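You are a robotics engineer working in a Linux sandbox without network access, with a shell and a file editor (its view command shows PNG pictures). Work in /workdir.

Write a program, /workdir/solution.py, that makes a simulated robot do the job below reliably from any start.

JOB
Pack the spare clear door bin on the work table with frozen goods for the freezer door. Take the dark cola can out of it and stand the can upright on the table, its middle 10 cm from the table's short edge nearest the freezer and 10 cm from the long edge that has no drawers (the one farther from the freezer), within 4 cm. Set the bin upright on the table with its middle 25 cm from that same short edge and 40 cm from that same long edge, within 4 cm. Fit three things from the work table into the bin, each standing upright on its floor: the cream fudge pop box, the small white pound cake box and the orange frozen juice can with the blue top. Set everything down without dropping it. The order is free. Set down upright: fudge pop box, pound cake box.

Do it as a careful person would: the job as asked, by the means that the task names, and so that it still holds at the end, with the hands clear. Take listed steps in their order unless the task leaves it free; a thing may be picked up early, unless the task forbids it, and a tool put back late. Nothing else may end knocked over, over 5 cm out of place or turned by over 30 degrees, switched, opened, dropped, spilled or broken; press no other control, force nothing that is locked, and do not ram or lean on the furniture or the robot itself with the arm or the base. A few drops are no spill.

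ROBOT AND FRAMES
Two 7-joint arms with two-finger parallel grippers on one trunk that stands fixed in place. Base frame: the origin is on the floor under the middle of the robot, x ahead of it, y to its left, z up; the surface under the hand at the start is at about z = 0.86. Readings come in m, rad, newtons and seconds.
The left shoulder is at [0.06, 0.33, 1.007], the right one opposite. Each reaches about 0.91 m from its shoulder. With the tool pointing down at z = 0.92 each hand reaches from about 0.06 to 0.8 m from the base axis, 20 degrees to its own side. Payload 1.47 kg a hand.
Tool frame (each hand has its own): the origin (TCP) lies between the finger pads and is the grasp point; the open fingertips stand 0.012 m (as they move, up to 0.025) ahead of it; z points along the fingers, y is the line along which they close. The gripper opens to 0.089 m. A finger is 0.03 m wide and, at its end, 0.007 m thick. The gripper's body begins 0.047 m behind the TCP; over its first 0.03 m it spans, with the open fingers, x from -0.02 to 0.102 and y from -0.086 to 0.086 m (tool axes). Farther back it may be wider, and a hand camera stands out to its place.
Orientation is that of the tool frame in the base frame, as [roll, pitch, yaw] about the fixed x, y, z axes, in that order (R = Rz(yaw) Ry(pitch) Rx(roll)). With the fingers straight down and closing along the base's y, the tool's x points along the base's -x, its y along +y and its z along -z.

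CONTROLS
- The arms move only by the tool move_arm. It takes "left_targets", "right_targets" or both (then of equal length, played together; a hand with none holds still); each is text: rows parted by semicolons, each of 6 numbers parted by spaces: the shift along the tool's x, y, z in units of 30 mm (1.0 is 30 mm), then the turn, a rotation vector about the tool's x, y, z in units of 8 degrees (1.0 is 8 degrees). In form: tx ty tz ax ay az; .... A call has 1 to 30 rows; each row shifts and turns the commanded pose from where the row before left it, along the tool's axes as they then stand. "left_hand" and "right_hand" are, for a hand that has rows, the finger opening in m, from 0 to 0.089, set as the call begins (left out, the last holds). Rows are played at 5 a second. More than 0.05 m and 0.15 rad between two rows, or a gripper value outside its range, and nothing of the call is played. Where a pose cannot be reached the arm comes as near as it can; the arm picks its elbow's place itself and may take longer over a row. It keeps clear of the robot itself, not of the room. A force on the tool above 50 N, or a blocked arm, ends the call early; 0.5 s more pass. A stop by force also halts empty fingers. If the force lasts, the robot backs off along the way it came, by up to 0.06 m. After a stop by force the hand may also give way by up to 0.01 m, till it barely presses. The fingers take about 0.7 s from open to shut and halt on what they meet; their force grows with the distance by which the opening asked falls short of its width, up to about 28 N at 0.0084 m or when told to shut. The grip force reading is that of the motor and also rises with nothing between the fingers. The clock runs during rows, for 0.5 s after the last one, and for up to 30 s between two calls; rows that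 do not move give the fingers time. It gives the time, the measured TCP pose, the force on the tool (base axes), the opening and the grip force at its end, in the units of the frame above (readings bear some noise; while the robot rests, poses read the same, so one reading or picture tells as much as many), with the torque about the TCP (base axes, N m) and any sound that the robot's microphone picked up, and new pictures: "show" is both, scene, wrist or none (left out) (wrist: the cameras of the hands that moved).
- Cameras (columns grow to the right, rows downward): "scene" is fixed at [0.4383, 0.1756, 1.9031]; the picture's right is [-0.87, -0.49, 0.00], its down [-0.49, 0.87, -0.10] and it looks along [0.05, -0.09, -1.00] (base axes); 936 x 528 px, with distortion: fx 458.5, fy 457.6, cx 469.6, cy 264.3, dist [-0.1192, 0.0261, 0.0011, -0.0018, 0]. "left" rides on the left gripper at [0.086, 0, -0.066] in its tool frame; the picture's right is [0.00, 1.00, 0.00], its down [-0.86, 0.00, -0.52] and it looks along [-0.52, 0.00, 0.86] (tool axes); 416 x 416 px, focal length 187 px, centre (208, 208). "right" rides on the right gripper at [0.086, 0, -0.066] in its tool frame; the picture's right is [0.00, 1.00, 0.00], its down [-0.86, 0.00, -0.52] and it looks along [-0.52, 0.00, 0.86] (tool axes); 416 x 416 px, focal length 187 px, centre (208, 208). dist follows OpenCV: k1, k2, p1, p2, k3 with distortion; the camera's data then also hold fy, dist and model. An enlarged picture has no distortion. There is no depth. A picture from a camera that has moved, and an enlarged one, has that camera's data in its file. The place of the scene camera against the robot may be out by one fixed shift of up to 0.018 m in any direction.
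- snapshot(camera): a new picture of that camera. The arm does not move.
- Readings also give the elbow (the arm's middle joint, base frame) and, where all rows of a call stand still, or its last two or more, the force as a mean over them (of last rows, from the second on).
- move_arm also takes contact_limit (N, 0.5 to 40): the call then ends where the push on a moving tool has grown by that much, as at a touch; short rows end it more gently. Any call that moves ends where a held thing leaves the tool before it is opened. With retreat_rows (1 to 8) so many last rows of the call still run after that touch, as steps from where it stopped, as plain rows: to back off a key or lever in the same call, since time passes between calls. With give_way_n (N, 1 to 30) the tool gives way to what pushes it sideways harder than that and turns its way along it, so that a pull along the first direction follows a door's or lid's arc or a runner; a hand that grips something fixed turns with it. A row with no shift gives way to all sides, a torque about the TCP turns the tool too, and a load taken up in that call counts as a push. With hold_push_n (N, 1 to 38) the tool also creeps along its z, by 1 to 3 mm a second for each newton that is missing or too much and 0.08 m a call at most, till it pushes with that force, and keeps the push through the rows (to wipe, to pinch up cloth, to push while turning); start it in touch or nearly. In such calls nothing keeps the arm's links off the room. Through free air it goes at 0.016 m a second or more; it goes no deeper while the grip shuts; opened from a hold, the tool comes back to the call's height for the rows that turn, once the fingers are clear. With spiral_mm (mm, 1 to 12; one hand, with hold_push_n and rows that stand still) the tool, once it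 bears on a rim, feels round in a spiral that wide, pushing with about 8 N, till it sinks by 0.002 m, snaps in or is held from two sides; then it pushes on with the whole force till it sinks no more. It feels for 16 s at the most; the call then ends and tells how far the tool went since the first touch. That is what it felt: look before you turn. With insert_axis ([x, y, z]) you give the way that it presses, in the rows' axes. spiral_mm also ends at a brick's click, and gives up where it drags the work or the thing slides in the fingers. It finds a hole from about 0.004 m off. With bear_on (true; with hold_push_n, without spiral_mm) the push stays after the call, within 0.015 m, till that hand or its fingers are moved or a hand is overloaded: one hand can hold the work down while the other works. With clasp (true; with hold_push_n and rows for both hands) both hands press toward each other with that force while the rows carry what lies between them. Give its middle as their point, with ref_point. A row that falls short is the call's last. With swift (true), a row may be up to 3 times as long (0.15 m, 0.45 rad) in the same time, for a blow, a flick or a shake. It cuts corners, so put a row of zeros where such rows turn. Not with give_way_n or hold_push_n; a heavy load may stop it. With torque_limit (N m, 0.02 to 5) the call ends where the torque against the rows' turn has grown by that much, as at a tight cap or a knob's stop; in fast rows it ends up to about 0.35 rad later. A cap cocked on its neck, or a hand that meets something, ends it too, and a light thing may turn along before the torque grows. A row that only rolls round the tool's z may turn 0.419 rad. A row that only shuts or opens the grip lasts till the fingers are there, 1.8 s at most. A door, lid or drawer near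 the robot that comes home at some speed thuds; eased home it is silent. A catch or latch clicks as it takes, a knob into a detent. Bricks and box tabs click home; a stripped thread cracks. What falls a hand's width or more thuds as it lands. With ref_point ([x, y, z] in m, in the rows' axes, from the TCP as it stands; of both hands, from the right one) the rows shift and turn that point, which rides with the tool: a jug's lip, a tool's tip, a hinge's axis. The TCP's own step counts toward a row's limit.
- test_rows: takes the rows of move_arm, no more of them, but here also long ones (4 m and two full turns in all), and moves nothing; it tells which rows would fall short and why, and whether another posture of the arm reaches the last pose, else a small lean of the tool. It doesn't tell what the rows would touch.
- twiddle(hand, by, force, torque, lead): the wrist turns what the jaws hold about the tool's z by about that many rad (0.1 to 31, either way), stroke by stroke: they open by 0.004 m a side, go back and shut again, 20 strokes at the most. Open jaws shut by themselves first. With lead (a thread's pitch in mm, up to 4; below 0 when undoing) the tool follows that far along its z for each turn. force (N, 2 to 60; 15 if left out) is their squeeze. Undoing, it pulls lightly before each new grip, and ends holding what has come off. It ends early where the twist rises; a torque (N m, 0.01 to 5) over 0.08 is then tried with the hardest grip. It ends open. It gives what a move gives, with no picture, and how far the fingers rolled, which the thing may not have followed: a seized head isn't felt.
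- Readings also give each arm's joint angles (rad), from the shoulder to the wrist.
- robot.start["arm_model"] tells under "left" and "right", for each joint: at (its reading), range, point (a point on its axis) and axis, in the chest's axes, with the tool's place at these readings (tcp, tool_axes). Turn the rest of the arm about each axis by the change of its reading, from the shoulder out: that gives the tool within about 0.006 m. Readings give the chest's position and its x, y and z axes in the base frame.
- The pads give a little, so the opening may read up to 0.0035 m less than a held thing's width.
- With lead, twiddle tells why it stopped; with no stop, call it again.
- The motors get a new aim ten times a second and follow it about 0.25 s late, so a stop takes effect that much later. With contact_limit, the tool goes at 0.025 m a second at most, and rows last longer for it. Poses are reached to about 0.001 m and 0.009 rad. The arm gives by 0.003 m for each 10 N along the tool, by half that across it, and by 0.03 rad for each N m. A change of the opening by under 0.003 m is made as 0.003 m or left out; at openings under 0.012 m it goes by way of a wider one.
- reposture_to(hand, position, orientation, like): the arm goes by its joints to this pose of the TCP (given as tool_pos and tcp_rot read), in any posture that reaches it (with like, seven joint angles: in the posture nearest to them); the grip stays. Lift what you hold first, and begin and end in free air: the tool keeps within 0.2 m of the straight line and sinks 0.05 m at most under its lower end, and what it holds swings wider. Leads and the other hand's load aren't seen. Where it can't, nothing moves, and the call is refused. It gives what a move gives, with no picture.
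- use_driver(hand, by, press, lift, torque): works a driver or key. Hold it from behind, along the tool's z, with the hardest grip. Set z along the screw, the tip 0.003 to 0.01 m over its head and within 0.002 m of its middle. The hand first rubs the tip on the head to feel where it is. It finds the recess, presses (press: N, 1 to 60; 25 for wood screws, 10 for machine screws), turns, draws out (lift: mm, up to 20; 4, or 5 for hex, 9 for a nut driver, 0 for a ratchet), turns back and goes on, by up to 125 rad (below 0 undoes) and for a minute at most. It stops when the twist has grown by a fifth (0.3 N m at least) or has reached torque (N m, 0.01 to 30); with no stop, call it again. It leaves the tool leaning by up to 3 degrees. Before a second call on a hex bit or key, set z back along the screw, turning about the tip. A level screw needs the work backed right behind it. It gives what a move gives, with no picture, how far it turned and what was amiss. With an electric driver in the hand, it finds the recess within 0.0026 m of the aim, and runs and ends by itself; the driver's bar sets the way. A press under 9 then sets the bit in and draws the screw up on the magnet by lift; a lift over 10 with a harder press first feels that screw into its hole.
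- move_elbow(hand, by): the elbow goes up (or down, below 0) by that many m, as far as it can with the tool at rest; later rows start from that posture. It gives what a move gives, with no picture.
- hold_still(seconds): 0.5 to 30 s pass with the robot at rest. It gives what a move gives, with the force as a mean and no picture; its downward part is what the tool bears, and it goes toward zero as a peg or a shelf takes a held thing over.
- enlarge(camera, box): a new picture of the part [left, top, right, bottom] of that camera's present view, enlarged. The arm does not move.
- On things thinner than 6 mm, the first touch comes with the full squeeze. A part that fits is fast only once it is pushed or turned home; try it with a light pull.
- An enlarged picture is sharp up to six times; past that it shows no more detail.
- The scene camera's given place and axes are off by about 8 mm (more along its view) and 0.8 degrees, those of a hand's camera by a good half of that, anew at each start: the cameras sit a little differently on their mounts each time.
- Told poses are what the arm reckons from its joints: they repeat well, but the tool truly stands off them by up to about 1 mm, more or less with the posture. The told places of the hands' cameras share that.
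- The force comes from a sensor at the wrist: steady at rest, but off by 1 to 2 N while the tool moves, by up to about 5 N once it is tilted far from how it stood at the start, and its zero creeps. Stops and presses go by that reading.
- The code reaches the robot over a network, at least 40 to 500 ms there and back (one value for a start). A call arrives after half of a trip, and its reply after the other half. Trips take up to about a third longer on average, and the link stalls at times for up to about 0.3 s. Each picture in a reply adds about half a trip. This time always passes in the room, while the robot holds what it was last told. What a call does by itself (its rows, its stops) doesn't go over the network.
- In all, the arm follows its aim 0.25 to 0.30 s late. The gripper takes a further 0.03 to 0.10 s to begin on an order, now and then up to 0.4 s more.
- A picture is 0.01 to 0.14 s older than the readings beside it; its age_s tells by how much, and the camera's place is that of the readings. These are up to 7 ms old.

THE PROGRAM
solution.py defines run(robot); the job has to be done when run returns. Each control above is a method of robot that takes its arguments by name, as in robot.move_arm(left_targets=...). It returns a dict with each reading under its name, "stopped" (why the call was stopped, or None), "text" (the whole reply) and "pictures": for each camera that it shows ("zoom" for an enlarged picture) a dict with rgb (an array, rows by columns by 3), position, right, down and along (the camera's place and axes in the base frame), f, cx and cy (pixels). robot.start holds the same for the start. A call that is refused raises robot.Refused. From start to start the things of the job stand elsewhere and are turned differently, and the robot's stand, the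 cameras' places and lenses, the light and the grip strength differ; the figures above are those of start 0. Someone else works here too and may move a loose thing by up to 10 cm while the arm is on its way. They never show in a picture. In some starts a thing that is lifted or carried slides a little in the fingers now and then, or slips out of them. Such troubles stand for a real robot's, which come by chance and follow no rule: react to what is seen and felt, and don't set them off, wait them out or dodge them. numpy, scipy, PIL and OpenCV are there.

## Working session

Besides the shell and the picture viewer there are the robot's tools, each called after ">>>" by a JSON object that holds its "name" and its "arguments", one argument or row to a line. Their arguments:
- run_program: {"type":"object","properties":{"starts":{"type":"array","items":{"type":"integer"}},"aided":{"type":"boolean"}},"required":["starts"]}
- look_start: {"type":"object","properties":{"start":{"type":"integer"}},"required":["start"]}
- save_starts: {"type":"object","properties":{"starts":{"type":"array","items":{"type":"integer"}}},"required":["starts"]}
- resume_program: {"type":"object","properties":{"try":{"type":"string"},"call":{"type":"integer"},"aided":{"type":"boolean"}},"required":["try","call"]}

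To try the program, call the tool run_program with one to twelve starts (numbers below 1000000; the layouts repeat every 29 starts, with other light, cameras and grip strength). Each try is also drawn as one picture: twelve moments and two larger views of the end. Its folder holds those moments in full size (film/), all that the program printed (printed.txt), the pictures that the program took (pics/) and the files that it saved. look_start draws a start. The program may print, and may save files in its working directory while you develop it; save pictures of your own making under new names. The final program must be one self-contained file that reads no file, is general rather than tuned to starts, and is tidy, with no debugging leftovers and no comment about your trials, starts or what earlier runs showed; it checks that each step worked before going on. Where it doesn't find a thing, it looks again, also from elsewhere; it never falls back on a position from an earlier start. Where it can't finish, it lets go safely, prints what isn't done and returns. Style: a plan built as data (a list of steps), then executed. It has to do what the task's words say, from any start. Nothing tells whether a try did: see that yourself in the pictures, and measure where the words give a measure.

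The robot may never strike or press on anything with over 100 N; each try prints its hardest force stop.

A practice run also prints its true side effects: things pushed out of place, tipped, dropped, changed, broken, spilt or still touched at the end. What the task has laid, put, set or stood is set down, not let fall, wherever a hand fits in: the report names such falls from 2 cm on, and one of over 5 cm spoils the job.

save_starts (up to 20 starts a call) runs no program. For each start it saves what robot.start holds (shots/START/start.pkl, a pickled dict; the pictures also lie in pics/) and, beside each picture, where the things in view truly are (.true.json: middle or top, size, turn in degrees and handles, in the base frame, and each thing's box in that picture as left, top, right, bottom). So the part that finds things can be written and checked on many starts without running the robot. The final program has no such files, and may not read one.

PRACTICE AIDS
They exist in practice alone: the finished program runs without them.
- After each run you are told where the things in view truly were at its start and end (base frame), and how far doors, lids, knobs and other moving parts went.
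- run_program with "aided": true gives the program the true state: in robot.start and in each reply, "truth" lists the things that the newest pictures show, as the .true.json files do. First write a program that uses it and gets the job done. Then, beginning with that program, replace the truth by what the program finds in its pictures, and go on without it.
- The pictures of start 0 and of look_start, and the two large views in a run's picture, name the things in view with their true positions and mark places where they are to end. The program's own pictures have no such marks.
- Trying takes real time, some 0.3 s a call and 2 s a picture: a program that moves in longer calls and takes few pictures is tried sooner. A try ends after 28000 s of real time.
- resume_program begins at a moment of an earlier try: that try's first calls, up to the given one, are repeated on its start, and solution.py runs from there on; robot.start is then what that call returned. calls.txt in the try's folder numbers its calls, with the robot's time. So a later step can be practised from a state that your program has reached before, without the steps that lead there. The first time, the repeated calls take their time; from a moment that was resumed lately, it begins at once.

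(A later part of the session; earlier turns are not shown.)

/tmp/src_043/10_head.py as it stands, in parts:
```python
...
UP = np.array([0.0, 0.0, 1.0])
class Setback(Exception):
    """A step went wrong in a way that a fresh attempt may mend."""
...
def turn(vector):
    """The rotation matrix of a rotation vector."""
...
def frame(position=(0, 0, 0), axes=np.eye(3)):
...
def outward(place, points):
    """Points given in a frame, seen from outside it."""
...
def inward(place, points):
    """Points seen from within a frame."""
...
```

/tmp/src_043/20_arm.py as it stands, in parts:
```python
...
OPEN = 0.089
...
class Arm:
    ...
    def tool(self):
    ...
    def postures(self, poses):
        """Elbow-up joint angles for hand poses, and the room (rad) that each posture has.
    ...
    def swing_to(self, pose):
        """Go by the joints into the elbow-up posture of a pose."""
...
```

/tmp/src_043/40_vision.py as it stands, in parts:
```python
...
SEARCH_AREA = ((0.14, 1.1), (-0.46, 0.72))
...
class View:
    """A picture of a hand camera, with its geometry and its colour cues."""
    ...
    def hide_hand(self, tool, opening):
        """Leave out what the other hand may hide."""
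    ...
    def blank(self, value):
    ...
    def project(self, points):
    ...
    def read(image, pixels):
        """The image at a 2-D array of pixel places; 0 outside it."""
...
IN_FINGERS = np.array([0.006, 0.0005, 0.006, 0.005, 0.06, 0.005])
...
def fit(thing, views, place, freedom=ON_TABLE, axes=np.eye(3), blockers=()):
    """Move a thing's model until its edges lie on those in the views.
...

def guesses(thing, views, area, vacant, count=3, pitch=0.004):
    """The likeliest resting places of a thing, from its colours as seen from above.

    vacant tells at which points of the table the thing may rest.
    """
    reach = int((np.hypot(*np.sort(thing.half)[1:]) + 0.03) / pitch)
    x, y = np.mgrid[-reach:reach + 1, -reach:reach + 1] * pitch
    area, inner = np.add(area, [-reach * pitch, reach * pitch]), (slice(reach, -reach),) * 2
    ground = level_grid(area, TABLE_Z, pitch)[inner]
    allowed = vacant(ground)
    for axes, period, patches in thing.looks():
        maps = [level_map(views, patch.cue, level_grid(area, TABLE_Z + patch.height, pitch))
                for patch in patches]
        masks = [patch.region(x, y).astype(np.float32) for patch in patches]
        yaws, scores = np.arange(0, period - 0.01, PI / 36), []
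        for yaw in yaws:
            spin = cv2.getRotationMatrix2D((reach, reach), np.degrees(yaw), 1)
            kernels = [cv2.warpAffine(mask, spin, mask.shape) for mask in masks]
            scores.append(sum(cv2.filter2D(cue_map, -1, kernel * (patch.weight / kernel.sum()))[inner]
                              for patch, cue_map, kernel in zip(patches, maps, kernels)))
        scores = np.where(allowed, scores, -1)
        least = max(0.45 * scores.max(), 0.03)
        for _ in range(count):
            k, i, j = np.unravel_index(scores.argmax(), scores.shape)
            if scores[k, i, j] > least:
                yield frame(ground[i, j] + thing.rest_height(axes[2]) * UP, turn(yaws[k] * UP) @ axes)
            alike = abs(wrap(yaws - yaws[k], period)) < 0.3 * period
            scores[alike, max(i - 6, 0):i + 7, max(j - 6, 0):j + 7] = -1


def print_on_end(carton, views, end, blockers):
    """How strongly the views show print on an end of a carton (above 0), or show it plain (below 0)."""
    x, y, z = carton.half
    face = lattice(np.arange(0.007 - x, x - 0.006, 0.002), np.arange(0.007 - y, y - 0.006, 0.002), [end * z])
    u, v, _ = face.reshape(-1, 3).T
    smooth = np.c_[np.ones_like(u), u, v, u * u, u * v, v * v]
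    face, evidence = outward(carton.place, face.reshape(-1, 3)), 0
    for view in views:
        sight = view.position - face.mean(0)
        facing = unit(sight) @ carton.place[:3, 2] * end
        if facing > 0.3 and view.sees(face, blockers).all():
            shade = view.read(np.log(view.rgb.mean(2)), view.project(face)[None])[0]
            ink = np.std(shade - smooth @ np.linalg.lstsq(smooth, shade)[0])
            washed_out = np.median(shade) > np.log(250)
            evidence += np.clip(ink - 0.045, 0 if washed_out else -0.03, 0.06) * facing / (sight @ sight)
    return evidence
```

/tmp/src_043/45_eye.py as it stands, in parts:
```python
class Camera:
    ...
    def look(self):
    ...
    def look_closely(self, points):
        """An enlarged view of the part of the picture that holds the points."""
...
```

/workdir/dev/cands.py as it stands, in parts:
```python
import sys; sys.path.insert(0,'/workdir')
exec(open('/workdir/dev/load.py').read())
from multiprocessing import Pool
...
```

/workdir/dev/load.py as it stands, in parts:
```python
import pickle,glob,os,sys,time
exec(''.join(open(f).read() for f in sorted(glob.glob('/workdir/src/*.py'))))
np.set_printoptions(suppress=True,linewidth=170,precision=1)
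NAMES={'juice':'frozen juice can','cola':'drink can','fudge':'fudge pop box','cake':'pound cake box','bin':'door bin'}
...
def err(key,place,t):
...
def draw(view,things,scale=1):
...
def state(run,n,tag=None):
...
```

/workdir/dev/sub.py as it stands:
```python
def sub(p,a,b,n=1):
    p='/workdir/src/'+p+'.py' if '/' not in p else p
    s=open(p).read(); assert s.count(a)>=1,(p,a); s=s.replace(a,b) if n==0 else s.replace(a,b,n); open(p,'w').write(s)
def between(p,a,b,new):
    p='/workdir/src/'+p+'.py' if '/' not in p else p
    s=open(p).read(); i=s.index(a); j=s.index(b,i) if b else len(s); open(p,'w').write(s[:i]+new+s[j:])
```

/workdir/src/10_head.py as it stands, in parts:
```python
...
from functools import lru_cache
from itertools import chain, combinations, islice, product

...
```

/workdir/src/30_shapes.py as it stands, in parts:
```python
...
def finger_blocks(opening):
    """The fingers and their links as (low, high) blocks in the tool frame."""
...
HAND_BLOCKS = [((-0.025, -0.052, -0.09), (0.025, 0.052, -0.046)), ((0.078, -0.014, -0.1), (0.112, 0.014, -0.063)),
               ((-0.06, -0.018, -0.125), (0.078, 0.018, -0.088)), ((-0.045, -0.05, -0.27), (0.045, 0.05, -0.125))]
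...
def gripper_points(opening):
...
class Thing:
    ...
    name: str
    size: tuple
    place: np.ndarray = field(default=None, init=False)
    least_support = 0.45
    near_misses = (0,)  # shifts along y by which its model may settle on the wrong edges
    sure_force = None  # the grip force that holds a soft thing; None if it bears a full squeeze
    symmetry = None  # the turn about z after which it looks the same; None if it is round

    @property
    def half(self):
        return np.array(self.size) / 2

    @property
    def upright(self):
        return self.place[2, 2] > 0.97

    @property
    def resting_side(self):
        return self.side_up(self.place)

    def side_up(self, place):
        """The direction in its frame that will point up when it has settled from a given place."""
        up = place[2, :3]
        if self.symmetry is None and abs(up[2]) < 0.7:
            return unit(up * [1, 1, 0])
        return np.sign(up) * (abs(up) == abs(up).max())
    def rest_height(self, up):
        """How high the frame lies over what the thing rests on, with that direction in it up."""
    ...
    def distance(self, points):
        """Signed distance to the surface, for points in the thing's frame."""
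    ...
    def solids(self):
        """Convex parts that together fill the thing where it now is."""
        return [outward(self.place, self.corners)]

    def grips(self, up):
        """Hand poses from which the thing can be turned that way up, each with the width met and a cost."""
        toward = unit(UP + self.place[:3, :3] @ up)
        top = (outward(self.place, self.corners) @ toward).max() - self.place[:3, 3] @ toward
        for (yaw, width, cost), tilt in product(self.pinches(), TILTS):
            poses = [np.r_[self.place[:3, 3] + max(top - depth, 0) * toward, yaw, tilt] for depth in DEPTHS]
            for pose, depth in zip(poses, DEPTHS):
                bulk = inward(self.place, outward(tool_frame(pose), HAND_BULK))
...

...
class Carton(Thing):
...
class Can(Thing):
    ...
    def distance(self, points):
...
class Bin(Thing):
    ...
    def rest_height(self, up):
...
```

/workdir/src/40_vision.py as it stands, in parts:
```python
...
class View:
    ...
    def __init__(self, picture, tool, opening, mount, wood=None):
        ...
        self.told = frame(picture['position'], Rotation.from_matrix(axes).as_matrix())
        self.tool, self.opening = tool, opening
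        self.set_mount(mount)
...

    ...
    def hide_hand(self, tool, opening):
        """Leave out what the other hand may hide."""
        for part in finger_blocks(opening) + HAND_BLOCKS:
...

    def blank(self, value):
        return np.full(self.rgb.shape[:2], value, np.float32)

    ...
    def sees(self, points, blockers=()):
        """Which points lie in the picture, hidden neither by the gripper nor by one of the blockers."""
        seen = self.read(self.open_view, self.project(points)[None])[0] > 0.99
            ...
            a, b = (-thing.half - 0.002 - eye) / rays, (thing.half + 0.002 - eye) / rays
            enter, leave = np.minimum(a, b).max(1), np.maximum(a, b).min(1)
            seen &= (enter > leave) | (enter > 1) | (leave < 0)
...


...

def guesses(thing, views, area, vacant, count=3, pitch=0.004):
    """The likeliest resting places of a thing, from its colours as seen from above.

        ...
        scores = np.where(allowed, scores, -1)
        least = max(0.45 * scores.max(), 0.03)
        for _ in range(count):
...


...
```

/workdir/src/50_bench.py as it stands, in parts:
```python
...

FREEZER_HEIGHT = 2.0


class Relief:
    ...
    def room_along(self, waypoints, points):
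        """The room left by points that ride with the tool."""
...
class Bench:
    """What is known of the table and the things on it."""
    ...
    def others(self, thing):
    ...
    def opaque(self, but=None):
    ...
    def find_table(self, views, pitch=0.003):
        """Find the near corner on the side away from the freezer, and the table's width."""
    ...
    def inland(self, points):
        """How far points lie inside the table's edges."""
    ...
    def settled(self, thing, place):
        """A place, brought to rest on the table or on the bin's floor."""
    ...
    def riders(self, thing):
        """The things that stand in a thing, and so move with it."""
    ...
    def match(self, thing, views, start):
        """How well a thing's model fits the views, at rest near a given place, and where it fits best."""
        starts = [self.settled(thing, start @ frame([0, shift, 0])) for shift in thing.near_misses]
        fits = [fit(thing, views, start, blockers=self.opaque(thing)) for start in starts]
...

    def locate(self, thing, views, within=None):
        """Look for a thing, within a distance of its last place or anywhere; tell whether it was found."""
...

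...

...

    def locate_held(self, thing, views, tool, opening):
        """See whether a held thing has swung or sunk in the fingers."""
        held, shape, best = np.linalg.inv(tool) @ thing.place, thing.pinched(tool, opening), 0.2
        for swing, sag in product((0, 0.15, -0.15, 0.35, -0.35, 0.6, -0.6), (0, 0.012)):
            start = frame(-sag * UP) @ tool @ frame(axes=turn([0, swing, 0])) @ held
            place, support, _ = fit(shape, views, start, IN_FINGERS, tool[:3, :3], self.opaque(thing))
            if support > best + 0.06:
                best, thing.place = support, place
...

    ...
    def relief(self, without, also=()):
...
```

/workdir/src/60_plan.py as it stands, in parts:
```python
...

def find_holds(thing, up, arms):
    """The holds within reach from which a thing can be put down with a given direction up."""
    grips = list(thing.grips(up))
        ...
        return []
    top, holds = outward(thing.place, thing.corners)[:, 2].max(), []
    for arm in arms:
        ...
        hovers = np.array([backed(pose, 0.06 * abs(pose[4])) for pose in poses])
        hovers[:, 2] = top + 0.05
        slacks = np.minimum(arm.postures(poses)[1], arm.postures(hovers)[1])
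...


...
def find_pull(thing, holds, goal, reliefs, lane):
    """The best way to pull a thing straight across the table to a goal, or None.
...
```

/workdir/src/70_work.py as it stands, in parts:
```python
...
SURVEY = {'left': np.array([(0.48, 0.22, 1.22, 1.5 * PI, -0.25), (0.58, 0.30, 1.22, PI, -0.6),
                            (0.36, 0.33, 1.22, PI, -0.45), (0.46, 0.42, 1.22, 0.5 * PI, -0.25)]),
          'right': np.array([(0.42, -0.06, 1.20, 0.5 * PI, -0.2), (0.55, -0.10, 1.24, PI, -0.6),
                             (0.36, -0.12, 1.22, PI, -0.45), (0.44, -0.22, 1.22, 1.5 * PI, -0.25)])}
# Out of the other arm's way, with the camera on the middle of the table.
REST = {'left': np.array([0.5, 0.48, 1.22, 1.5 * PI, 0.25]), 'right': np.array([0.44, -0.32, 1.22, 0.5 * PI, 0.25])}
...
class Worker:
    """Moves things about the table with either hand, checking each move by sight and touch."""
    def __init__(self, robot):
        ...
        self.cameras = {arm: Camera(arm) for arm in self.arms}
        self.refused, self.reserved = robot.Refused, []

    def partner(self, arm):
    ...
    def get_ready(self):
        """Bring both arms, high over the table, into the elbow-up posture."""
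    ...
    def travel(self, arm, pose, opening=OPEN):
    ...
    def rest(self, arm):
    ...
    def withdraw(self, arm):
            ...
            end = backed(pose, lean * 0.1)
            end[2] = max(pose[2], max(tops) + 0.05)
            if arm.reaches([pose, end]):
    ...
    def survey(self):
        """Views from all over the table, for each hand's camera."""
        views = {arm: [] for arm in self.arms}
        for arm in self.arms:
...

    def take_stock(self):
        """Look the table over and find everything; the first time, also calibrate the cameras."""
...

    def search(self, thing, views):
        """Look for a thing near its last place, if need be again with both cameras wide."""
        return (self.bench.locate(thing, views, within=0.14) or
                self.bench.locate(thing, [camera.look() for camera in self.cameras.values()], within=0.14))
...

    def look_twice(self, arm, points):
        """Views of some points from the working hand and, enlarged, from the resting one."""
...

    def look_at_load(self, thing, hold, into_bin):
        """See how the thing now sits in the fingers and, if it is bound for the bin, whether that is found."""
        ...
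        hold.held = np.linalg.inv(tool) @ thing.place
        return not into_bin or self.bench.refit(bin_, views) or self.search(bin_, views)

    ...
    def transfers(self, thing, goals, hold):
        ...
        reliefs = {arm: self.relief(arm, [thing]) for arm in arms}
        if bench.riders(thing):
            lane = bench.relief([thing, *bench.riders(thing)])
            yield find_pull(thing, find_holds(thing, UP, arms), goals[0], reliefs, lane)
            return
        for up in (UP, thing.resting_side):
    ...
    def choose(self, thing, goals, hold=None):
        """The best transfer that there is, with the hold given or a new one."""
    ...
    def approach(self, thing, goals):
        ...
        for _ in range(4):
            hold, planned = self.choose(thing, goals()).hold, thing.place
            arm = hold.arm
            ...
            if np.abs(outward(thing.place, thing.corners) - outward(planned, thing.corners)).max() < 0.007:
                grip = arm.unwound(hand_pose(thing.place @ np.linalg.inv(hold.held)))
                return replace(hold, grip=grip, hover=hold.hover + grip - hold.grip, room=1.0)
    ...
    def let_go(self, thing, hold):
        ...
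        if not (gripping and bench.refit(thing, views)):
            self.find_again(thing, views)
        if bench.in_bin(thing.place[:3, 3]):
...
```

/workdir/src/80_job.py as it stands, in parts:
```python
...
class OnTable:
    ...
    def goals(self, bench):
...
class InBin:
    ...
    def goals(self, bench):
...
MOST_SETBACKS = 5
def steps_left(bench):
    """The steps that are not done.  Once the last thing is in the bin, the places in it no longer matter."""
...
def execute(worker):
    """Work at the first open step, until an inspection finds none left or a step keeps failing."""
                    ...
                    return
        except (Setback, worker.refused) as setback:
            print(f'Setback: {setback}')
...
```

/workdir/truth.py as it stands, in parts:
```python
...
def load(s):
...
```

View /tmp/show.png

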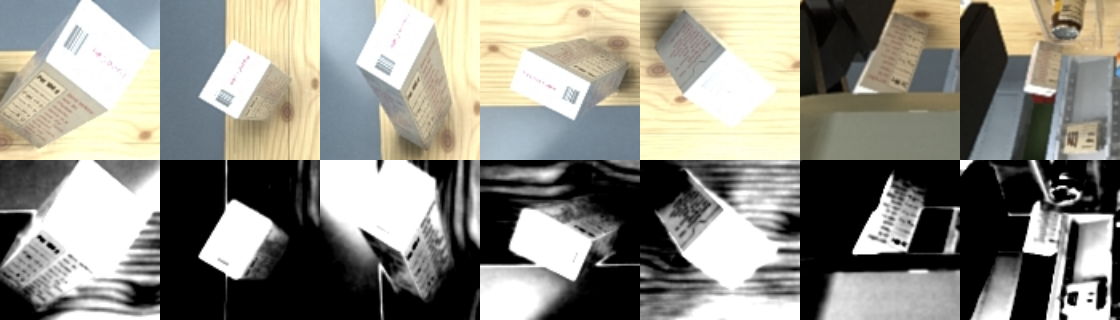

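```bash
cd /workdir && python - <<'EOF'
exec(open('/workdir/dev/sub.py').read())
between('50_bench',"        starts = [self.settled(thing, start @ frame([0, shift, 0]))","    def locate(self",'''        fits = [fit(thing, views, self.settled(thing, start @ frame([0, shift, 0])), blockers=self.opaque(thing))
                for shift in thing.near_misses]
        place, support, count = max(fits, key=lambda one: (one[1] - 0.2) * one[2])
        return support * count / (count + 8), place

''')
sub('60_plan','''def find_holds(thing, up, arms):
    """The holds within reach from which a thing can be put down with a given direction up."""''','''def find_holds(thing, up, arms, riders=()):
    """The holds within reach from which a thing can be put down with a given direction up."""''')
sub('60_plan',"top, holds = outward(thing.place, thing.corners)[:, 2].max(), []","top, holds = max(one.top for one in (thing, *riders)), []")
sub('30_shapes',"""    @property
    def upright(self):""","""    @property
    def outline(self):
        return outward(self.place, self.corners)

    @property
    def top(self):
        return self.outline[:, 2].max()

    @property
    def upright(self):""")
sub('70_work',"""        if bench.riders(thing):
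            lane = bench.relief([thing, *bench.riders(thing)])
            yield find_pull(thing, find_holds(thing, UP, arms), goals[0], reliefs, lane)
""","""        if riders := bench.riders(thing):
            lane = bench.relief([thing, *riders])
            yield find_pull(thing, find_holds(thing, UP, arms, riders), goals[0], reliefs, lane)
""")
import re,glob
for f in glob.glob('/workdir/src/*.py'):
    s=open(f).read()
    t=re.sub(r'outward\((thing|bin_|one|other)\.place, \1\.corners\)',r'\1.outline',s)
    t=t.replace('return [outward(self.place, self.corners)]','return [self.outline]').replace('(outward(self.place, self.corners) @ toward)','(self.outline @ toward)')
    open(f,'w').write(t)
sub('70_work',"""        tops = [thing.outline[:, 2].max() for thing in self.bench.others(None)]
        pose = arm.pose
""","""        pose, top = arm.pose, max(thing.top for thing in self.bench.others(None))
""")
sub('70_work',"max(tops) + 0.05","top + 0.05")
EOF
grep -n "\.outline" src/*.py | cut -c1-150
cat > dev/rank.py <<'EOF'
import sys; sys.path.insert(0,'/workdir')
exec(open('/workdir/dev/load.py').read())
import inspect
from multiprocessing import Pool
src=open('/workdir/src/40_vision.py').read(); src=src[src.index('def guesses'):src.index('def print_on_end')]
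exec(src.replace('yield frame(ground[i, j] + thing.rest_height(axes[2]) * UP, turn(yaws[k] * UP) @ axes)','yield _,scores[k,i,j],least/.45,frame(ground[i, j] + thing.rest_height(axes[2]) * UP, turn(yaws[k] * UP) @ axes)').replace('> least','> -0.2'))
KEYS=os.environ.get('K','bin juice cola fudge cake').split()
def one(f):
    V=pickle.load(open(f,'rb'))
    if not V or len(V[0]['views'])<10: return ''
    views=[View(*v) for v in V[0]['views']]; T=V[0]['truth']
    b=Bench(); b.find_table(views); out=f.split('/')[-2][4:].ljust(9)
    after=[x for x in V if x['n']==V[0]['n']]
    for (k,th),rec in zip(b.things.items(),after):
        if NAMES[k] not in T or k not in KEYS: continue
        for kk,p in rec['places'].items(): b.things[kk].place=p
        solids=b.opaque(th)
        def vacant(points):
            free = b.inland(points) > 0
            for other in solids if th is not b.bin else ():
                free &= other.distance(inward(other.place, points + 0.03 * UP)) > 0.015
            return free
        r='NONE'
        for n,s,top,p in guesses(th,views,SEARCH_AREA,vacant,count=12):
            e=err(k,p,T[NAMES[k]])
            if np.abs(e[:2]).max()<(28 if k=='bin' else 10) and abs(e[2])<6 and abs(e[3])<12: r='%d %.2f/%.2f'%(n,s,top); break
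        out+=' | %s %s'%(k[:2],r)
    return out
fs=sorted(sum([glob.glob(a) for a in sys.argv[1:]],[]))
with Pool(2) as p:
    for o in p.imap(one,fs):
        if o: print(o,flush=True)
EOF
OMP_NUM_THREADS=1 python dev/rank.py 'runs/02[245]*/views.pkl' 'runs/04[345]*/views.pkl' > /tmp/rank.txt; grep -c . /tmp/rank.txt; grep -E "NONE| [1-9][0-9]* 0" /tmp/rank.txt;  for c in 2 3 4 5 6; do awk -F'|' -v c=$c '{print $c}' /tmp/rank.txt | awk '{print $3}' | sort -n | head -4 | tr '\n' ' '; echo; done
```

```text
src/30_shapes.py:114:        return self.outline[:, 2].max()
src/30_shapes.py:160:        return [self.outline]
src/30_shapes.py:165:        top = (self.outline @ toward).max() - self.place[:3, 3] @ toward
src/50_bench.py:167:                view.paint(mask, thing.outline, 0, margin=3)
src/70_work.py:29:        return self.bench.relief(without, [solid + UP for solid in partner.outline(REST[partner.side])])
src/70_work.py:95:        packed = np.vstack([thing.outline for thing in self.bench.others(None)])
src/70_work.py:124:            points = np.vstack([points, bin_.outline])
src/70_work.py:191:            self.find_again(thing, self.look_twice(arm, thing.outline))
src/70_work.py:192:            if np.abs(thing.outline - outward(planned, thing.corners)).max() < 0.007:
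src/70_work.py:271:        views = self.look_twice(arm, np.vstack([one.outline for one in (thing, bench.bin)]))
src/80_job.py:47:                back = max(back, inward(bench.bin.place, thing.outline)[:, 0].max())
46
start2    | bi 0 0.37/0.37 | ju 0 0.92/0.92 | co 0 0.56/0.56 | fu 0 0.74/0.74 | ca 2 0.41/0.46
start7    | bi 0 0.52/0.52 | ju 0 0.90/0.90 | co 0 0.49/0.49 | fu 0 0.77/0.77 | ca 1 0.61/0.76
start10   | bi 0 0.51/0.51 | ju 0 0.86/0.86 | co 0 0.50/0.50 | fu 0 0.60/0.60 | ca 1 0.68/0.76
start14   | bi 0 0.50/0.50 | ju 0 0.88/0.88 | co 0 0.50/0.50 | fu 0 0.74/0.74 | ca 1 0.66/0.76
start8    | bi 0 0.31/0.31 | ju 0 0.91/0.91 | co 0 0.56/0.56 | fu 0 0.68/0.68 | ca 1 0.45/0.48
start19   | bi 0 0.47/0.47 | ju 0 0.92/0.92 | co 0 0.44/0.44 | fu 0 0.71/0.71 | ca 1 0.68/0.79
start22   | bi 0 0.50/0.50 | ju 0 0.89/0.89 | co 0 0.50/0.50 | fu 0 0.76/0.76 | ca 1 0.68/0.78
start19   | bi 0 0.48/0.48 | ju 0 0.92/0.92 | co 0 0.44/0.44 | fu 0 0.72/0.72 | ca 1 0.68/0.79
start23   | bi 0 0.54/0.54 | ju 0 0.93/0.93 | co 0 0.54/0.54 | fu 0 0.76/0.76 | ca 1 0.67/0.78
start27   | bi 0 0.42/0.42 | ju 0 0.94/0.94 | co 0 0.50/0.50 | fu 0 0.72/0.72 | ca 1 0.60/0.74
start28   | bi 0 0.45/0.45 | ju 0 0.94/0.94 | co 0 0.50/0.50 | fu 0 0.91/0.91 | ca 1 0.59/0.67
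start36   | bi 0 0.44/0.44 | ju 0 0.86/0.86 | co 0 0.52/0.52 | fu 0 0.76/0.76 | ca 3 0.48/0.79
start37   | bi 0 0.35/0.35 | ju 0 0.92/0.92 | co 0 0.58/0.58 | fu 0 0.67/0.67 | ca 2 0.41/0.48
start38   | bi 0 0.37/0.37 | ju 0 0.87/0.87 | co 0 0.47/0.47 | fu 0 0.81/0.81 | ca 1 0.44/0.48
start39   | bi 0 0.53/0.53 | ju 0 0.84/0.84 | co 0 0.50/0.50 | fu 0 0.61/0.61 | ca 1 0.59/0.79
start43   | bi 0 0.48/0.48 | ju 0 0.91/0.91 | co 0 0.47/0.47 | fu 0 0.71/0.71 | ca 1 0.68/0.76
0.31/0.31 0.33/0.33 0.34/0.34 0.34/0.34 
0.55/0.55 0.77/0.77 0.81/0.81 0.84/0.84 
0.38/0.38 0.39/0.39 0.42/0.42 0.44/0.44 
0.60/0.60 0.60/0.60 0.61/0.61 0.63/0.63 
0.41/0.46 0.41/0.48 0.44/0.48 0.45/0.45 
```

```bash
cd /workdir && sed -i -E 's/(self|thing|bin_|one)\.outline\b/\1.hull/g' src/*.py && python - <<'EOF'
exec(open('/workdir/dev/sub.py').read())
sub('30_shapes',"    def outline(self):\n","    def hull(self):\n")
sub('40_vision',"vacant, count=3,","vacant, count=7,")
sub('40_vision',"max(0.45 * scores.max(), 0.03)","max(0.35 * scores.max(), 0.03)")
EOF
grep -n "outline(" src/*.py | cut -c1-120; sed -n '/^23[0-9] /,/^256/p' runs/044_start33/log.txt | sed 's/  */ /g' | cut -c1-170;  python dev/show.py 044_start33:237:load 044_start33:242:load
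```

```text
src/20_arm.py:97:    def outline(self, pose):
src/70_work.py:29:        return self.bench.relief(without, [solid + UP for solid in partner.outline(REST[partner.side])
233 416.3 touch [-0.1 0.1 3.7] [-0.1 0.1 -4. ]
233 416.3 TEST fudge pop box 8.5N slid -0 lack 0.00
233 416.3 plan fudge pop box right [0.609, -0.192, 0.957, 3.613, -0.0] w 0.05 to [0.483, 0.105, 0.96, 4.712, -0.0] GOAL 0.1s
237 422.9 refit door bin True err [-0.4 1.6 0. 0. ] tilt 0/0 0.72/21 0.64/21 0.57/56 0.57/56
237 422.9 load fudge pop box slid [-4. -0.1 -4.3] -6 deg err [ 0.5 -4.3 4. -0. ] tilt 6/0 w 0.0476 8.6N
237 422.9 plan fudge pop box right [0.488, 0.105, 1.113, 4.712, 0.0] w 0.05 to [0.62, -0.129, 0.953, 4.712, -0.105] spot 0.1s
242 430.6 load fudge pop box slid [ 2.9 -0.1 2.5] 4 deg err [ 0.9 -1.8 1.9 0. ] tilt 4/6 0.69/40 w 0.0476 8.0N
242 430.6 plan fudge pop box right [0.62, -0.129, 0.979, 4.712, -0.105] w 0.05 to [0.483, 0.108, 0.958, 4.713, -0.031] GOAL 0.1s
246 437.0 refit door bin True err [-0.4 1.8 0. 0.1] tilt 0/0 0.72/21 0.62/55 0.62/55 0.34/42
246 437.0 load fudge pop box slid [ 0.8 0.1 -0.1] -1 deg err [ 0.2 -1. 0.7 0. ] tilt 1/2 w 0.0476 8.4N
246 437.0 plan fudge pop box right [0.488, 0.108, 1.111, 4.713, -0.031] w 0.05 to [0.483, 0.107, 0.958, 4.714, -0.044] GOAL 0.1s
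251 451.6 touch [ 1.2 -0.4 17.5] [ 0.1 0.1 -4.9]
256 456.1 refit fudge pop box True err [ 1.1 1.6 -0.5 -0.1] tilt 0/0 0.88/69
```

View /tmp/show.png

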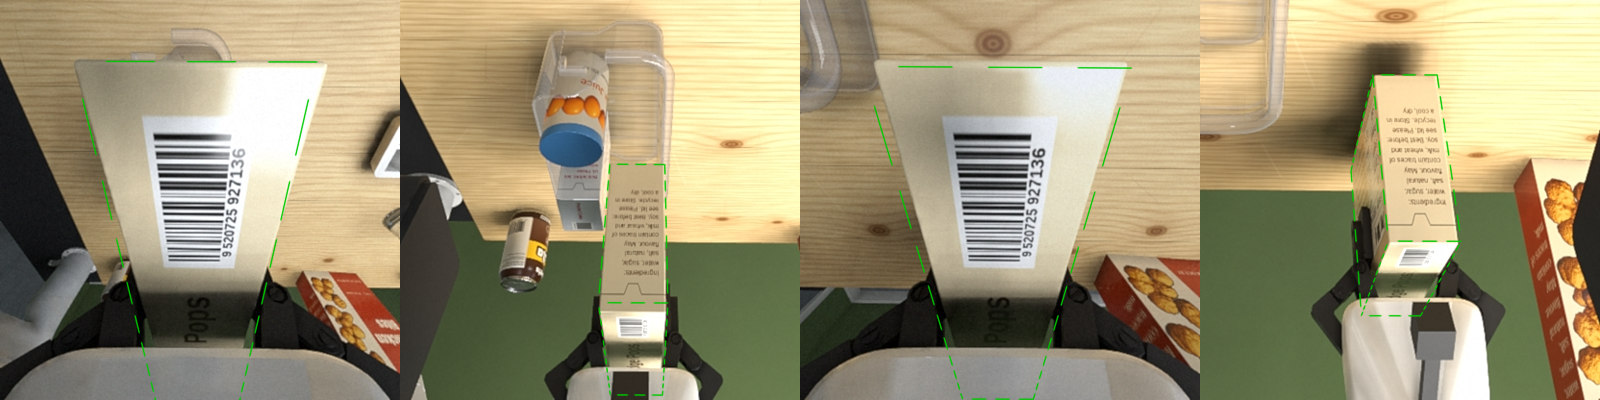

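```bash
cd /workdir && cat dev/loads.py; cat > dev/loads2.py <<'EOF'
import sys; sys.path.insert(0,'/workdir')
exec(open('/workdir/dev/load.py').read())
cache='/tmp/loads.pkl'
fs=sorted(glob.glob('/workdir/runs/02[245]*/views.pkl')+glob.glob('/workdir/runs/04[3-9]*/views.pkl')+glob.glob('/workdir/runs/05*/views.pkl'))
if not os.path.exists(cache):
    R=[]
    for f in fs:
        for r in pickle.load(open(f,'rb')):
            if r['tag']=='load': r['run']=f.split('/')[-2]; R.append(r)
    pickle.dump(R,open(cache,'wb'))
R=pickle.load(open(cache,'rb'))
def evaluate(key,verbose=3):
    E=[]
    for r in R:
        b=Bench(); th=b.things[key]
        if r['name']!=th.name or NAMES[key] not in r['truth']: continue
        if 'V' not in r:
            r['V']=[View(*v) for v in r['views']]; r['V'][1].hide_hand(r['tool'],r['views'][0][2])
        for k,p in r['places'].items(): b.things[k].place=p
        th.place=r['tool']@r['held']; t=r['truth'][NAMES[key]]
        e0=err(key,th.place,t)[:3]
        b.locate_held(th,r['V'],r['tool'],r['views'][0][2])
        e=err(key,th.place,t)[:3]; tilt=np.degrees(np.arccos(min(1,th.place[2,2])))
        E.append((np.linalg.norm(e),abs(tilt-t['tilt']),np.linalg.norm(e0),t['tilt'],r['run'],r['n']))
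    A=np.array([e[:3] for e in E]); print(key,len(E),'mean',A.mean(0),'max',A.max(0),[(e[4],e[5],round(e[0],1),round(e[1],1),round(e[2],1),e[3]) for e in sorted(E,key=lambda e:-e[0]-e[1])[:verbose]])
EOF
cat > /tmp/l.py <<'EOF'
exec(open('/workdir/dev/loads2.py').read())
for k in ('fudge','cake','juice','cola','bin'): evaluate(k)
old=Carton.pinched
for share in (0,0.5):
    def pinched(self,tool,opening):
        size=np.array(self.size); i=np.abs(tool[:3,1]@self.place[:3,:3]).argmax(); size[i]+=share*(opening+0.0005-size[i])
        return Carton(self.name,size,0,0)
    Carton.pinched=pinched; print(share); evaluate('fudge'); evaluate('cake')
EOF
python /tmp/l.py 2>&1 | sed 's/np.float64//g'
```

```text
# offline test of the in-hand fit on all recorded loads
exec(open('/workdir/dev/load.py').read())
class O: pass
out=[]
for f in sorted(sum([glob.glob('runs/%s/views.pkl'%a) for a in sys.argv[1:]],[])):
    for r in pickle.load(open(f,'rb')):
        if r['tag']!='load': continue
        b=Bench()
        for k,p in r['places'].items(): b.things[k].place=p
        k=[k for k,t in b.things.items() if t.name==r['name']][0]; th=b.things[k]
        views=[View(*v) for v in r['views']]; views[1].hide_hand(r['tool'],r['views'][0][2])
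        t=r['truth'][NAMES[k]]; e0=err(k,r['tool']@r['held'],t)
        th.place=r['tool']@r['held']; op=r['views'][0][2]; sup=fit(th.pinched(r['tool'],op),views,r['tool']@r['held'],IN_FINGERS,r['tool'][:3,:3],b.opaque(th))[1:]
        th.place=r['tool']@r['held']; b.locate_held(th,views,r['tool'],op); e=err(k,th.place,t)
        tl=np.degrees(np.arccos(min(1,th.place[2,2])))
        out.append((k,np.linalg.norm(e[:2]),abs(e[2]),abs(tl-t['tilt']),sup[0]))
        if np.abs(e[:3]).max()>3.5 or abs(tl-t['tilt'])>2.5: print(f[5:-10],r['n'],k,'prior',e0[:3],'now',e[:3],'tilt %.0f/%s'%(tl,t['tilt']),'%.2f/%d'%sup)
for k in NAMES:
    a=np.array([o[1:] for o in out if o[0]==k])
    if len(a): print(k,len(a),'median',np.median(a,0).round(2).tolist(),'min sup %.2f'%a[:,3].min())
```

```bash
cd /workdir && free -m | head -2; ls -la /tmp/loads.pkl; python - <<'EOF'
exec(open('/workdir/dev/sub.py').read())
sub('/workdir/dev/loads2.py',"""        if 'V' not in r:
            r['V']=[View(*v) for v in r['views']]; r['V'][1].hide_hand(r['tool'],r['views'][0][2])
""","""        V=[View(*v) for v in r['views']]; V[1].hide_hand(r['tool'],r['views'][0][2])
""")
sub('/workdir/dev/loads2.py',"r['V'],r['tool']","V,r['tool']")
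EOF
python -u /tmp/l.py 2>&1 | sed 's/np.float64//g'
```

```text
               total        used        free      shared  buff/cache   available
Mem:            3984         263        3821          13          48        3721
-rw-r--r-- 1 agent agent 387505822 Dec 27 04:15 /tmp/loads.pkl
fudge 113 mean [2.  0.9 1.8] max [12.8  7.2 12.4] [('025_start21', 550, (12.8), (6.3), (12.4), 7), ('025_start21', 555, (11.4), (6.4), (12.4), 7), ('025_start21', 546, (10.9), (6.7), (2.4), 0)]
cake 58 mean [1.8 0.4 3.2] max [26.7  1.  27.8] [('025_start17', 111, (26.7), (0.2), (27.8), 0), ('025_start17', 116, (7.9), (0.1), (26.8), 0), ('024_start15', 111, (2.4), (0.9), (3.0), 0)]
juice 107 mean [0.8 0.6 1.2] max [2.8 1.  4.4] [('045_start34', 85, (2.8), (0.3), (2.8), 0), ('022_start4', 81, (2.1), (0.7), (4.4), 0), ('044_start33', 87, (1.8), (0.5), (2.9), 0)]
cola 47 mean [1.8 0.5 1.3] max [4.8 2.7 2.5] [('025_start16', 39, (4.8), (2.7), (0.7), 0), ('024_start10', 38, (4.1), (0.5), (1.8), 1), ('043_start21', 38, (2.7), (1.4), (2.4), 0)]
bin 47 mean [2.4 0.6 1.9] max [15.7  2.  16.9] [('043_start23', 87, (15.7), (0.3), (16.9), 1), ('043_start20', 63, (5.7), (2.0), (2.4), 0), ('043_start28', 62, (5.3), (0.5), (1.9), 0)]
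0
fudge 113 mean [3.  1.9 1.8] max [20.3 32.6 12.4] [('045_start42', 170, (20.3), (32.6), (0.9), 1), ('045_start41', 172, (9.9), (22.8), (2.6), 0), ('022_start4', 168, (12.6), (20.1), (3.2), 0)]
cake 58 mean [3.4 0.5 3.2] max [30.4  2.3 27.8] [('025_start17', 111, (30.4), (0.3), (27.8), 0), ('045_start35', 102, (22.3), (0.9), (1.5), 0), ('025_start17', 116, (8.0), (0.5), (26.8), 0)]
0.5
fudge 113 mean [2.3 1.1 1.8] max [16.9  9.6 12.4] [('024_start12', 136, (16.9), (8.7), (0.9), 0), ('024_start8', 167, (15.2), (9.6), (1.3), 0), ('025_start21', 560, (11.2), (5.5), (11.5), 6)]
cake 58 mean [3.  0.5 3.2] max [31.9  1.6 27.8] [('025_start17', 116, (31.8), (0.6), (26.8), 0), ('025_start17', 111, (31.9), (0.2), (27.8), 0), ('045_start35', 102, (5.2), (1.4), (1.5), 0)]
```

```bash
cd /workdir && cat > /tmp/l.py <<'EOF'
exec(open('/workdir/dev/loads2.py').read())
ims=[]
for r in R:
    b=Bench(); th=b.things['fudge']
    if r['name']!=th.name or r['run']=='025_start21' and r['n']>200: continue
    V=[View(*v) for v in r['views']]; V[1].hide_hand(r['tool'],r['views'][0][2])
    for k,p in r['places'].items(): b.things[k].place=p
    th.place=r['tool']@r['held']; t=r['truth'][NAMES['fudge']]; tool=r['tool']; held=r['held']
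    shape=th.pinched(tool,r['views'][0][2]); o=[]
    for swing,sag in product((0,.15,-.15,.35,-.35),(0,0.012)):
        start=frame(-sag*UP)@tool@frame(axes=turn([0,swing,0]))@held
        p,s,c=fit(shape,V,start,IN_FINGERS,tool[:3,:3],b.opaque(th))
        o.append((s,c,np.degrees(np.arccos(min(1,p[2,2]))),np.linalg.norm(err('fudge',p,t)[:3])))
    if o[0][0]<0.7 or o[0][2]-t['tilt']>2.5:
        print(r['run'],r['n'],t['tilt'],'%.1f'%(r['views'][0][2]*1000),' '.join('%.2f/%d:%.0f,%.0f'%x for x in o[:1]+sorted(o[1:],reverse=True)[:2]))
    if r['run']=='044_start33' and r['n']==237 or r['run']=='045_start42':
        ims+=[draw(v,[(shape,th.place)],600/416)[:600,:600] for v in V]
cv2.imwrite('/tmp/show.png',np.vstack([np.hstack(ims[:2]),np.hstack(ims[2:4])]))
EOF
python -u /tmp/l.py
```

```text
022_start2 125 0 47.7 0.65/35:1,4 0.61/32:8,7 0.50/37:4,12
025_start17 140 0 47.7 0.60/33:0,1 0.57/28:8,7 0.55/40:9,10
043_start21 153 0 47.7 0.69/39:1,2 0.69/38:7,8 0.67/42:2,4
043_start25 170 0 47.5 0.66/35:1,1 0.58/35:0,3 0.57/34:7,6
043_start26 153 0 47.7 0.66/35:0,1 0.60/51:10,10 0.56/37:6,4
043_start27 175 0 48.0 0.67/38:1,3 0.71/38:1,4 0.67/21:6,8
044_start30 168 0 48.1 0.69/36:0,1 0.66/37:8,6 0.63/36:10,6
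044_start33 237 0 47.6 0.64/21:0,2 0.72/21:6,6 0.55/21:2,5
044_start33 242 6 47.6 0.69/40:4,3 0.62/40:6,1 0.60/40:6,2
045_start31 174 0 48.1 0.66/31:1,1 0.65/39:9,5 0.56/40:2,5
045_start32 172 0 48.0 0.62/17:0,1 0.49/19:8,5 0.47/24:9,13
045_start34 207 0 47.9 0.70/35:1,1 0.61/38:5,10 0.61/41:17,15
045_start35 217 0 48.0 0.66/17:0,2 0.44/41:2,22 0.43/23:8,5
045_start37 209 0 47.9 0.65/37:1,2 0.58/51:9,8 0.56/37:7,6
045_start38 154 0 47.5 0.43/35:0,5 0.47/33:7,5 0.46/38:0,9
045_start43 154 1 47.6 0.69/21:1,1 0.76/21:5,8 0.73/21:1,3
```

View /tmp/show.png

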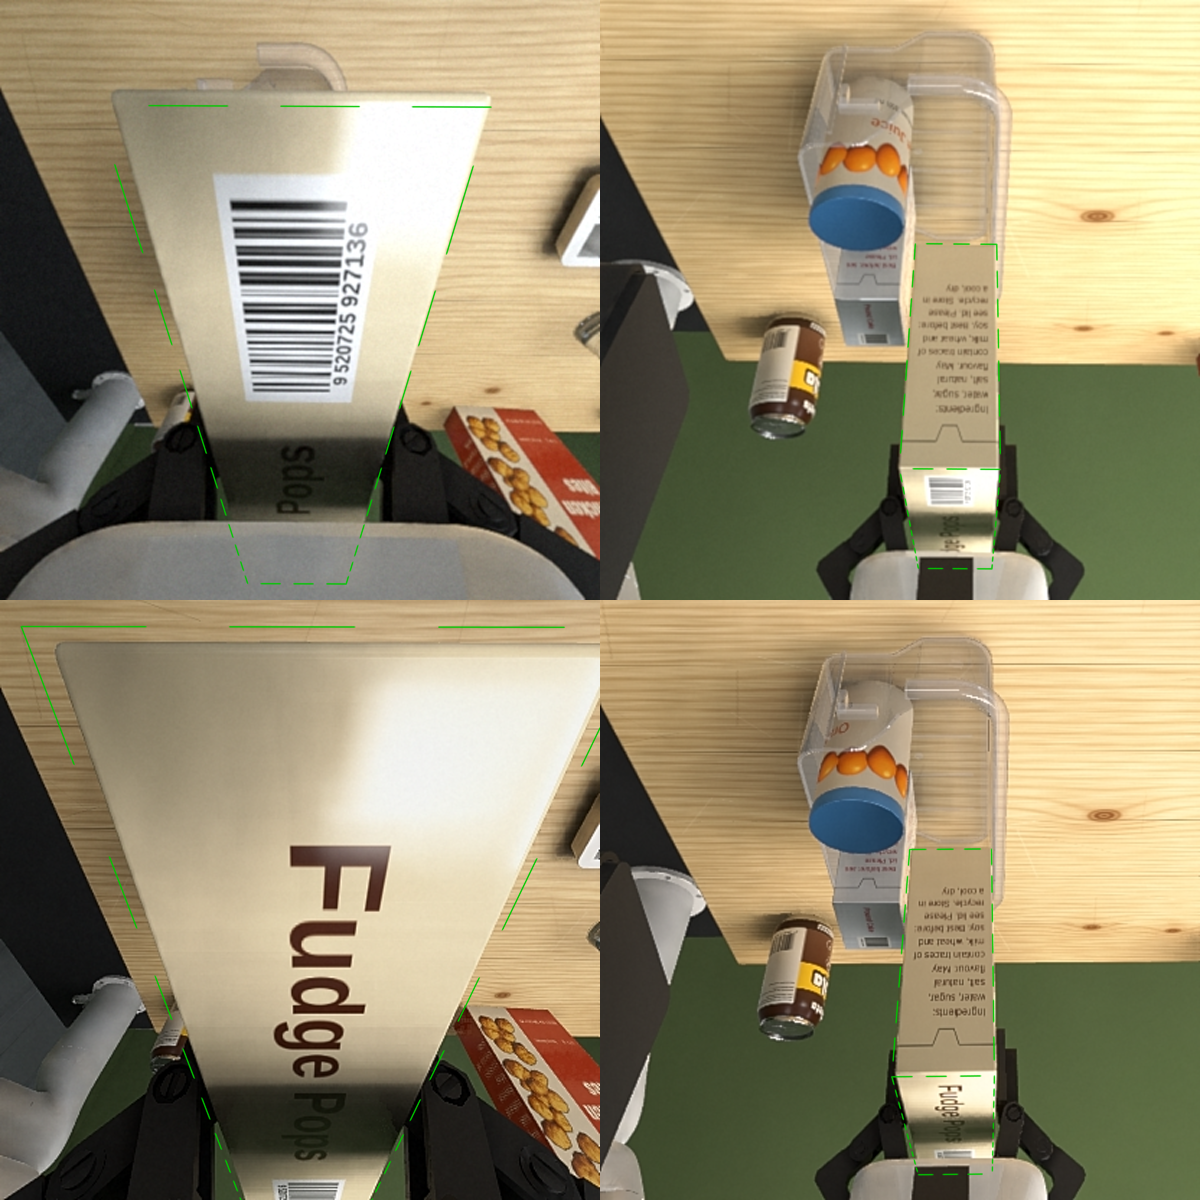

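```bash
cd /workdir && python - <<'EOF'
exec(open('/workdir/dev/sub.py').read())
between('40_vision','        """Leave out what the other hand may hide."""',"    def blank(",'''        """Leave out what lies behind the other hand."""
        self.screens = [(tool @ frame(np.add(high, low) / 2), np.subtract(high, low) / 2)
                        for low, high in finger_blocks(opening) + HAND_BLOCKS]

''')
sub('40_vision',"self.tool, self.opening = tool, opening","self.tool, self.screens = tool, []")
between('40_vision','        """Which points lie in the picture, hidden',"            enter, leave",'''        """Which points lie in the picture, hidden neither by a hand nor by one of the blockers."""
        seen = self.read(self.open_view, self.project(points)[None])[0] > 0.99
        for place, half in self.screens + [(thing.place, thing.half) for thing in blockers]:
            eye = inward(place, self.position)
            rays = inward(place, points) - eye + 1e-9
            a, b = (-half - 0.002 - eye) / rays, (half + 0.002 - eye) / rays
''')
EOF
grep -n "\.opening" src/4*.py src/50*.py; python -u /tmp/l.py; cat > /tmp/l2.py <<'EOF'
exec(open('/workdir/dev/loads2.py').read())
for k in ('fudge','cake','juice','cola','bin'): evaluate(k,4)
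EOF
python -u /tmp/l2.py | sed 's/np.float64//g'
```

```text
src/45_eye.py:12:        self.wide = View(picture, arm.tool, arm.opening, self.mount)
src/45_eye.py:22:        return View(reply['pictures']['zoom'], arm.tool, arm.opening, self.mount)
022_start2 125 0 47.7 0.54/44:1,4 0.59/39:8,6 0.49/40:4,11
043_start25 170 0 47.5 0.70/43:1,1 0.63/43:0,3 0.61/42:6,7
045_start34 207 0 47.9 0.68/45:1,1 0.65/48:5,10 0.60/46:7,3
045_start38 154 0 47.5 0.49/44:1,3 0.50/41:2,5 0.48/40:8,5
fudge 113 mean [1.5 0.6 1.8] max [ 9.2  4.6 12.4] [('025_start21', 550, (9.2), (4.4), (12.4), 7), ('025_start21', 555, (7.9), (4.6), (12.4), 7), ('025_start21', 564, (8.6), (3.9), (11.6), 5), ('025_start21', 560, (8.0), (4.0), (11.5), 6)]
cake 58 mean [1.8 0.4 3.2] max [26.5  1.  27.8] [('025_start17', 116, (26.5), (0.1), (26.8), 0), ('025_start17', 111, (8.3), (0.4), (27.8), 0), ('044_start33', 204, (2.9), (0.4), (2.6), 0), ('044_start33', 170, (3.0), (0.2), (4.0), 3)]
juice 107 mean [0.8 0.5 1.2] max [2.8 0.9 4.4] [('045_start34', 85, (2.8), (0.3), (2.8), 0), ('022_start4', 81, (2.1), (0.7), (4.4), 0), ('044_start33', 87, (1.8), (0.5), (2.9), 0), ('025_start18', 83, (1.5), (0.6), (1.6), 0)]
cola 47 mean [1.7 0.5 1.3] max [4.1 1.4 2.5] [('024_start10', 38, (4.1), (0.6), (1.8), 1), ('043_start20', 39, (2.7), (1.4), (0.5), 0), ('025_start21', 38, (2.4), (1.0), (1.3), 0), ('024_start8', 38, (3.0), (0.3), (2.4), 0)]
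bin 47 mean [1.9 0.5 1.9] max [ 5.3  1.  16.9] [('043_start28', 62, (5.3), (0.5), (1.9), 0), ('022_start5', 59, (4.9), (0.4), (1.6), 1), ('024_start9', 63, (3.7), (0.5), (1.2), 0), ('043_start20', 63, (2.9), (1.0), (2.4), 0)]
```

```bash
cd /workdir && python - <<'EOF'
exec(open('/workdir/dev/sub.py').read())
sub('50_bench',"for swing, sag in product((0, 0.15, -0.15, 0.35, -0.35, 0.6, -0.6), (0, 0.012)):","for swing, sag in product((0, 0.15, -0.15, 0.35, -0.35, 0.6, -0.6), (0, 0.012, 0.024)):")
sub('50_bench',"if support > best + 0.06:","if support > best + 0.09:")
sub('50_bench',"    def locate_held(self",'''    def notice_moves(self, views):
        """Look anew for the things that the views show to have left their places."""
        for thing in self.others(None):
            _, support, count = fit(thing, views, thing.place, blockers=self.opaque(thing))
            if count > 25 and support < 0.7 * thing.least_support:
                self.locate(thing, views, within=NEARBY)

    def locate_held(self''')
sub('50_bench',"FREEZER_HEIGHT = 2.0\n","FREEZER_HEIGHT = 2.0\nNEARBY = 0.14\n")
sub('70_work',"within=0.14","within=NEARBY",0)
sub('70_work',"# Out of the other arm's way","# Each further survey is made from other places.\nSURVEY_SHIFTS = np.array([(0, 0, 0, 0, 0), (0.05, -0.04, 0.02, 0.25, 0), (-0.03, 0.04, -0.02, -0.25, -0.1)])\n# Out of the other arm's way")
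sub('70_work',"self.refused, self.reserved = robot.Refused, []","self.survey_shifts, self.reserved = cycle(SURVEY_SHIFTS), []")
sub('10_head',"combinations, islice","combinations, cycle, islice")
between('70_work','        views = {arm: [] for arm in self.arms}',"    def take_stock",'''        views, shift = {arm: [] for arm in self.arms}, next(self.survey_shifts)
        if self.bench.ground is None:
            self.get_ready()
        for arm in self.arms:
            poses = SURVEY[arm.side] + shift
            if self.bench.ground is not None:
                self.rest(self.partner(arm))
                self.travel(arm, poses[0])
            for pose in (*poses, REST[arm.side]):
                arm.swing_to(pose)
                views[arm].append(self.cameras[arm].look())
        return views

''')
between('70_work','    def look_twice(self, arm, points):',"    def look_at_load",'''    def look_twice(self, arm, points=None):
        """A view from the working hand and one from the resting hand, enlarged round the points if any are given."""
        other = self.cameras[self.partner(arm)]
        views = [self.cameras[arm].look(), other.look() if points is None else other.look_closely(points)]
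        views[1].hide_hand(arm.tool, arm.opening)
        return views

''')
between('70_work','    def search(self, thing, views):',"    def look_twice",'''    def search(self, thing, arm, views):
        """Look for a thing near its last place, if need be again with both cameras wide."""
        return (self.bench.locate(thing, views, within=NEARBY) or
                self.bench.locate(thing, self.look_twice(arm), within=NEARBY))

    def find_again(self, thing, arm, views):
        """Find a thing near its last place; if it is not there, or has fallen over, take stock."""
        up = thing.place[2, :3]
        if not self.search(thing, arm, views) or thing.place[2, :3] @ up < 0.9:
            self.take_stock()
            raise Setback(f'the {thing.name} was not as expected')

''')
sub('70_work',"self.search(bin_, views)","self.search(bin_, arm, views)")
sub('70_work',"            self.find_again(thing, views)","            self.find_again(thing, arm, views)")
between('70_work','            hold, planned = self.choose(thing, goals()).hold',"                grip = arm.unwound",'''            hold = self.choose(thing, goals()).hold
            arm, planned = hold.arm, {one: one.hull for one in self.bench.others(None)}
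            self.rest(self.partner(arm))
            self.travel(arm, hold.hover, hold.opening)
            self.bench.notice_moves(self.look_twice(arm))
            self.find_again(thing, arm, self.look_twice(arm, thing.hull))
            if all(np.abs(one.hull - hull).max() < 0.007 for one, hull in planned.items()):
''')
between('80_job',"        except (Setback, worker.refused) as setback:","",'''        except Exception as setback:  # a refused call or a baffling picture also merits a fresh attempt
            print(f'Setback: {setback}')
            setbacks.update(step.key for step in left[:1])
            if MOST_SETBACKS in setbacks.values():
                return


def run(robot):
    worker = Worker(robot)
    execute(worker)
    with suppress(Setback, robot.Refused):
        for arm in worker.arms if worker.bench.ground is not None else ():
            worker.rest(arm)
    for step in steps_left(worker.bench):
        print(f'Not done: {step.wording.format(worker.bench.things[step.key].name)}')
''')
EOF
cat > /tmp/r.py <<'EOF'
import sys; sys.path.insert(0,'/workdir')
exec(open('/workdir/dev/load.py').read())
np.set_printoptions(precision=2)
for run in ('045_start36','045_start34','043_start21'):
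    w,rec=state(run,26)
    for sh in SURVEY_SHIFTS:
        print(run,[(a.postures(SURVEY[a.side]+sh)[1],min(w.bench.relief(()).room_along([p],gripper_points(OPEN)) for p in SURVEY[a.side]+sh)) for a in w.arms])
EOF
python /tmp/r.py
```

```text
045_start36 [(array([0.53, 0.5 , 0.51, 0.31]), 0.022), (array([0.47, 0.91, 1.05, 0.86]), 0.022)]
045_start36 [(array([-1.  ,  0.56,  0.35,  0.38]), 0.022), (array([0.35, 0.79, 1.11, 0.47]), 0.022)]
045_start36 [(array([0.5 , 0.47, 0.32, 0.2 ]), 0.022), (array([0.3 , 0.96, 1.05, 1.14]), 0.022)]
045_start34 [(array([0.53, 0.76, 0.77, 0.45]), 0.022), (array([0.47, 0.91, 1.05, 0.86]), 0.022)]
045_start34 [(array([-1.  ,  0.81,  0.6 ,  0.48]), 0.022), (array([0.35, 0.79, 1.11, 0.47]), 0.022)]
045_start34 [(array([0.76, 0.69, 0.57, 0.29]), 0.022), (array([0.3 , 0.96, 1.05, 1.14]), 0.022)]
043_start21 [(array([0.53, 0.82, 0.87, 0.65]), 0.022), (array([0.47, 0.91, 1.05, 0.86]), 0.022)]
043_start21 [(array([-1.  ,  0.81,  0.86,  0.48]), 0.022), (array([0.35, 0.79, 1.1 , 0.47]), 0.022)]
043_start21 [(array([0.9 , 0.69, 0.72, 0.64]), 0.022), (array([0.3 , 0.96, 1.05, 1.14]), 0.022)]
```

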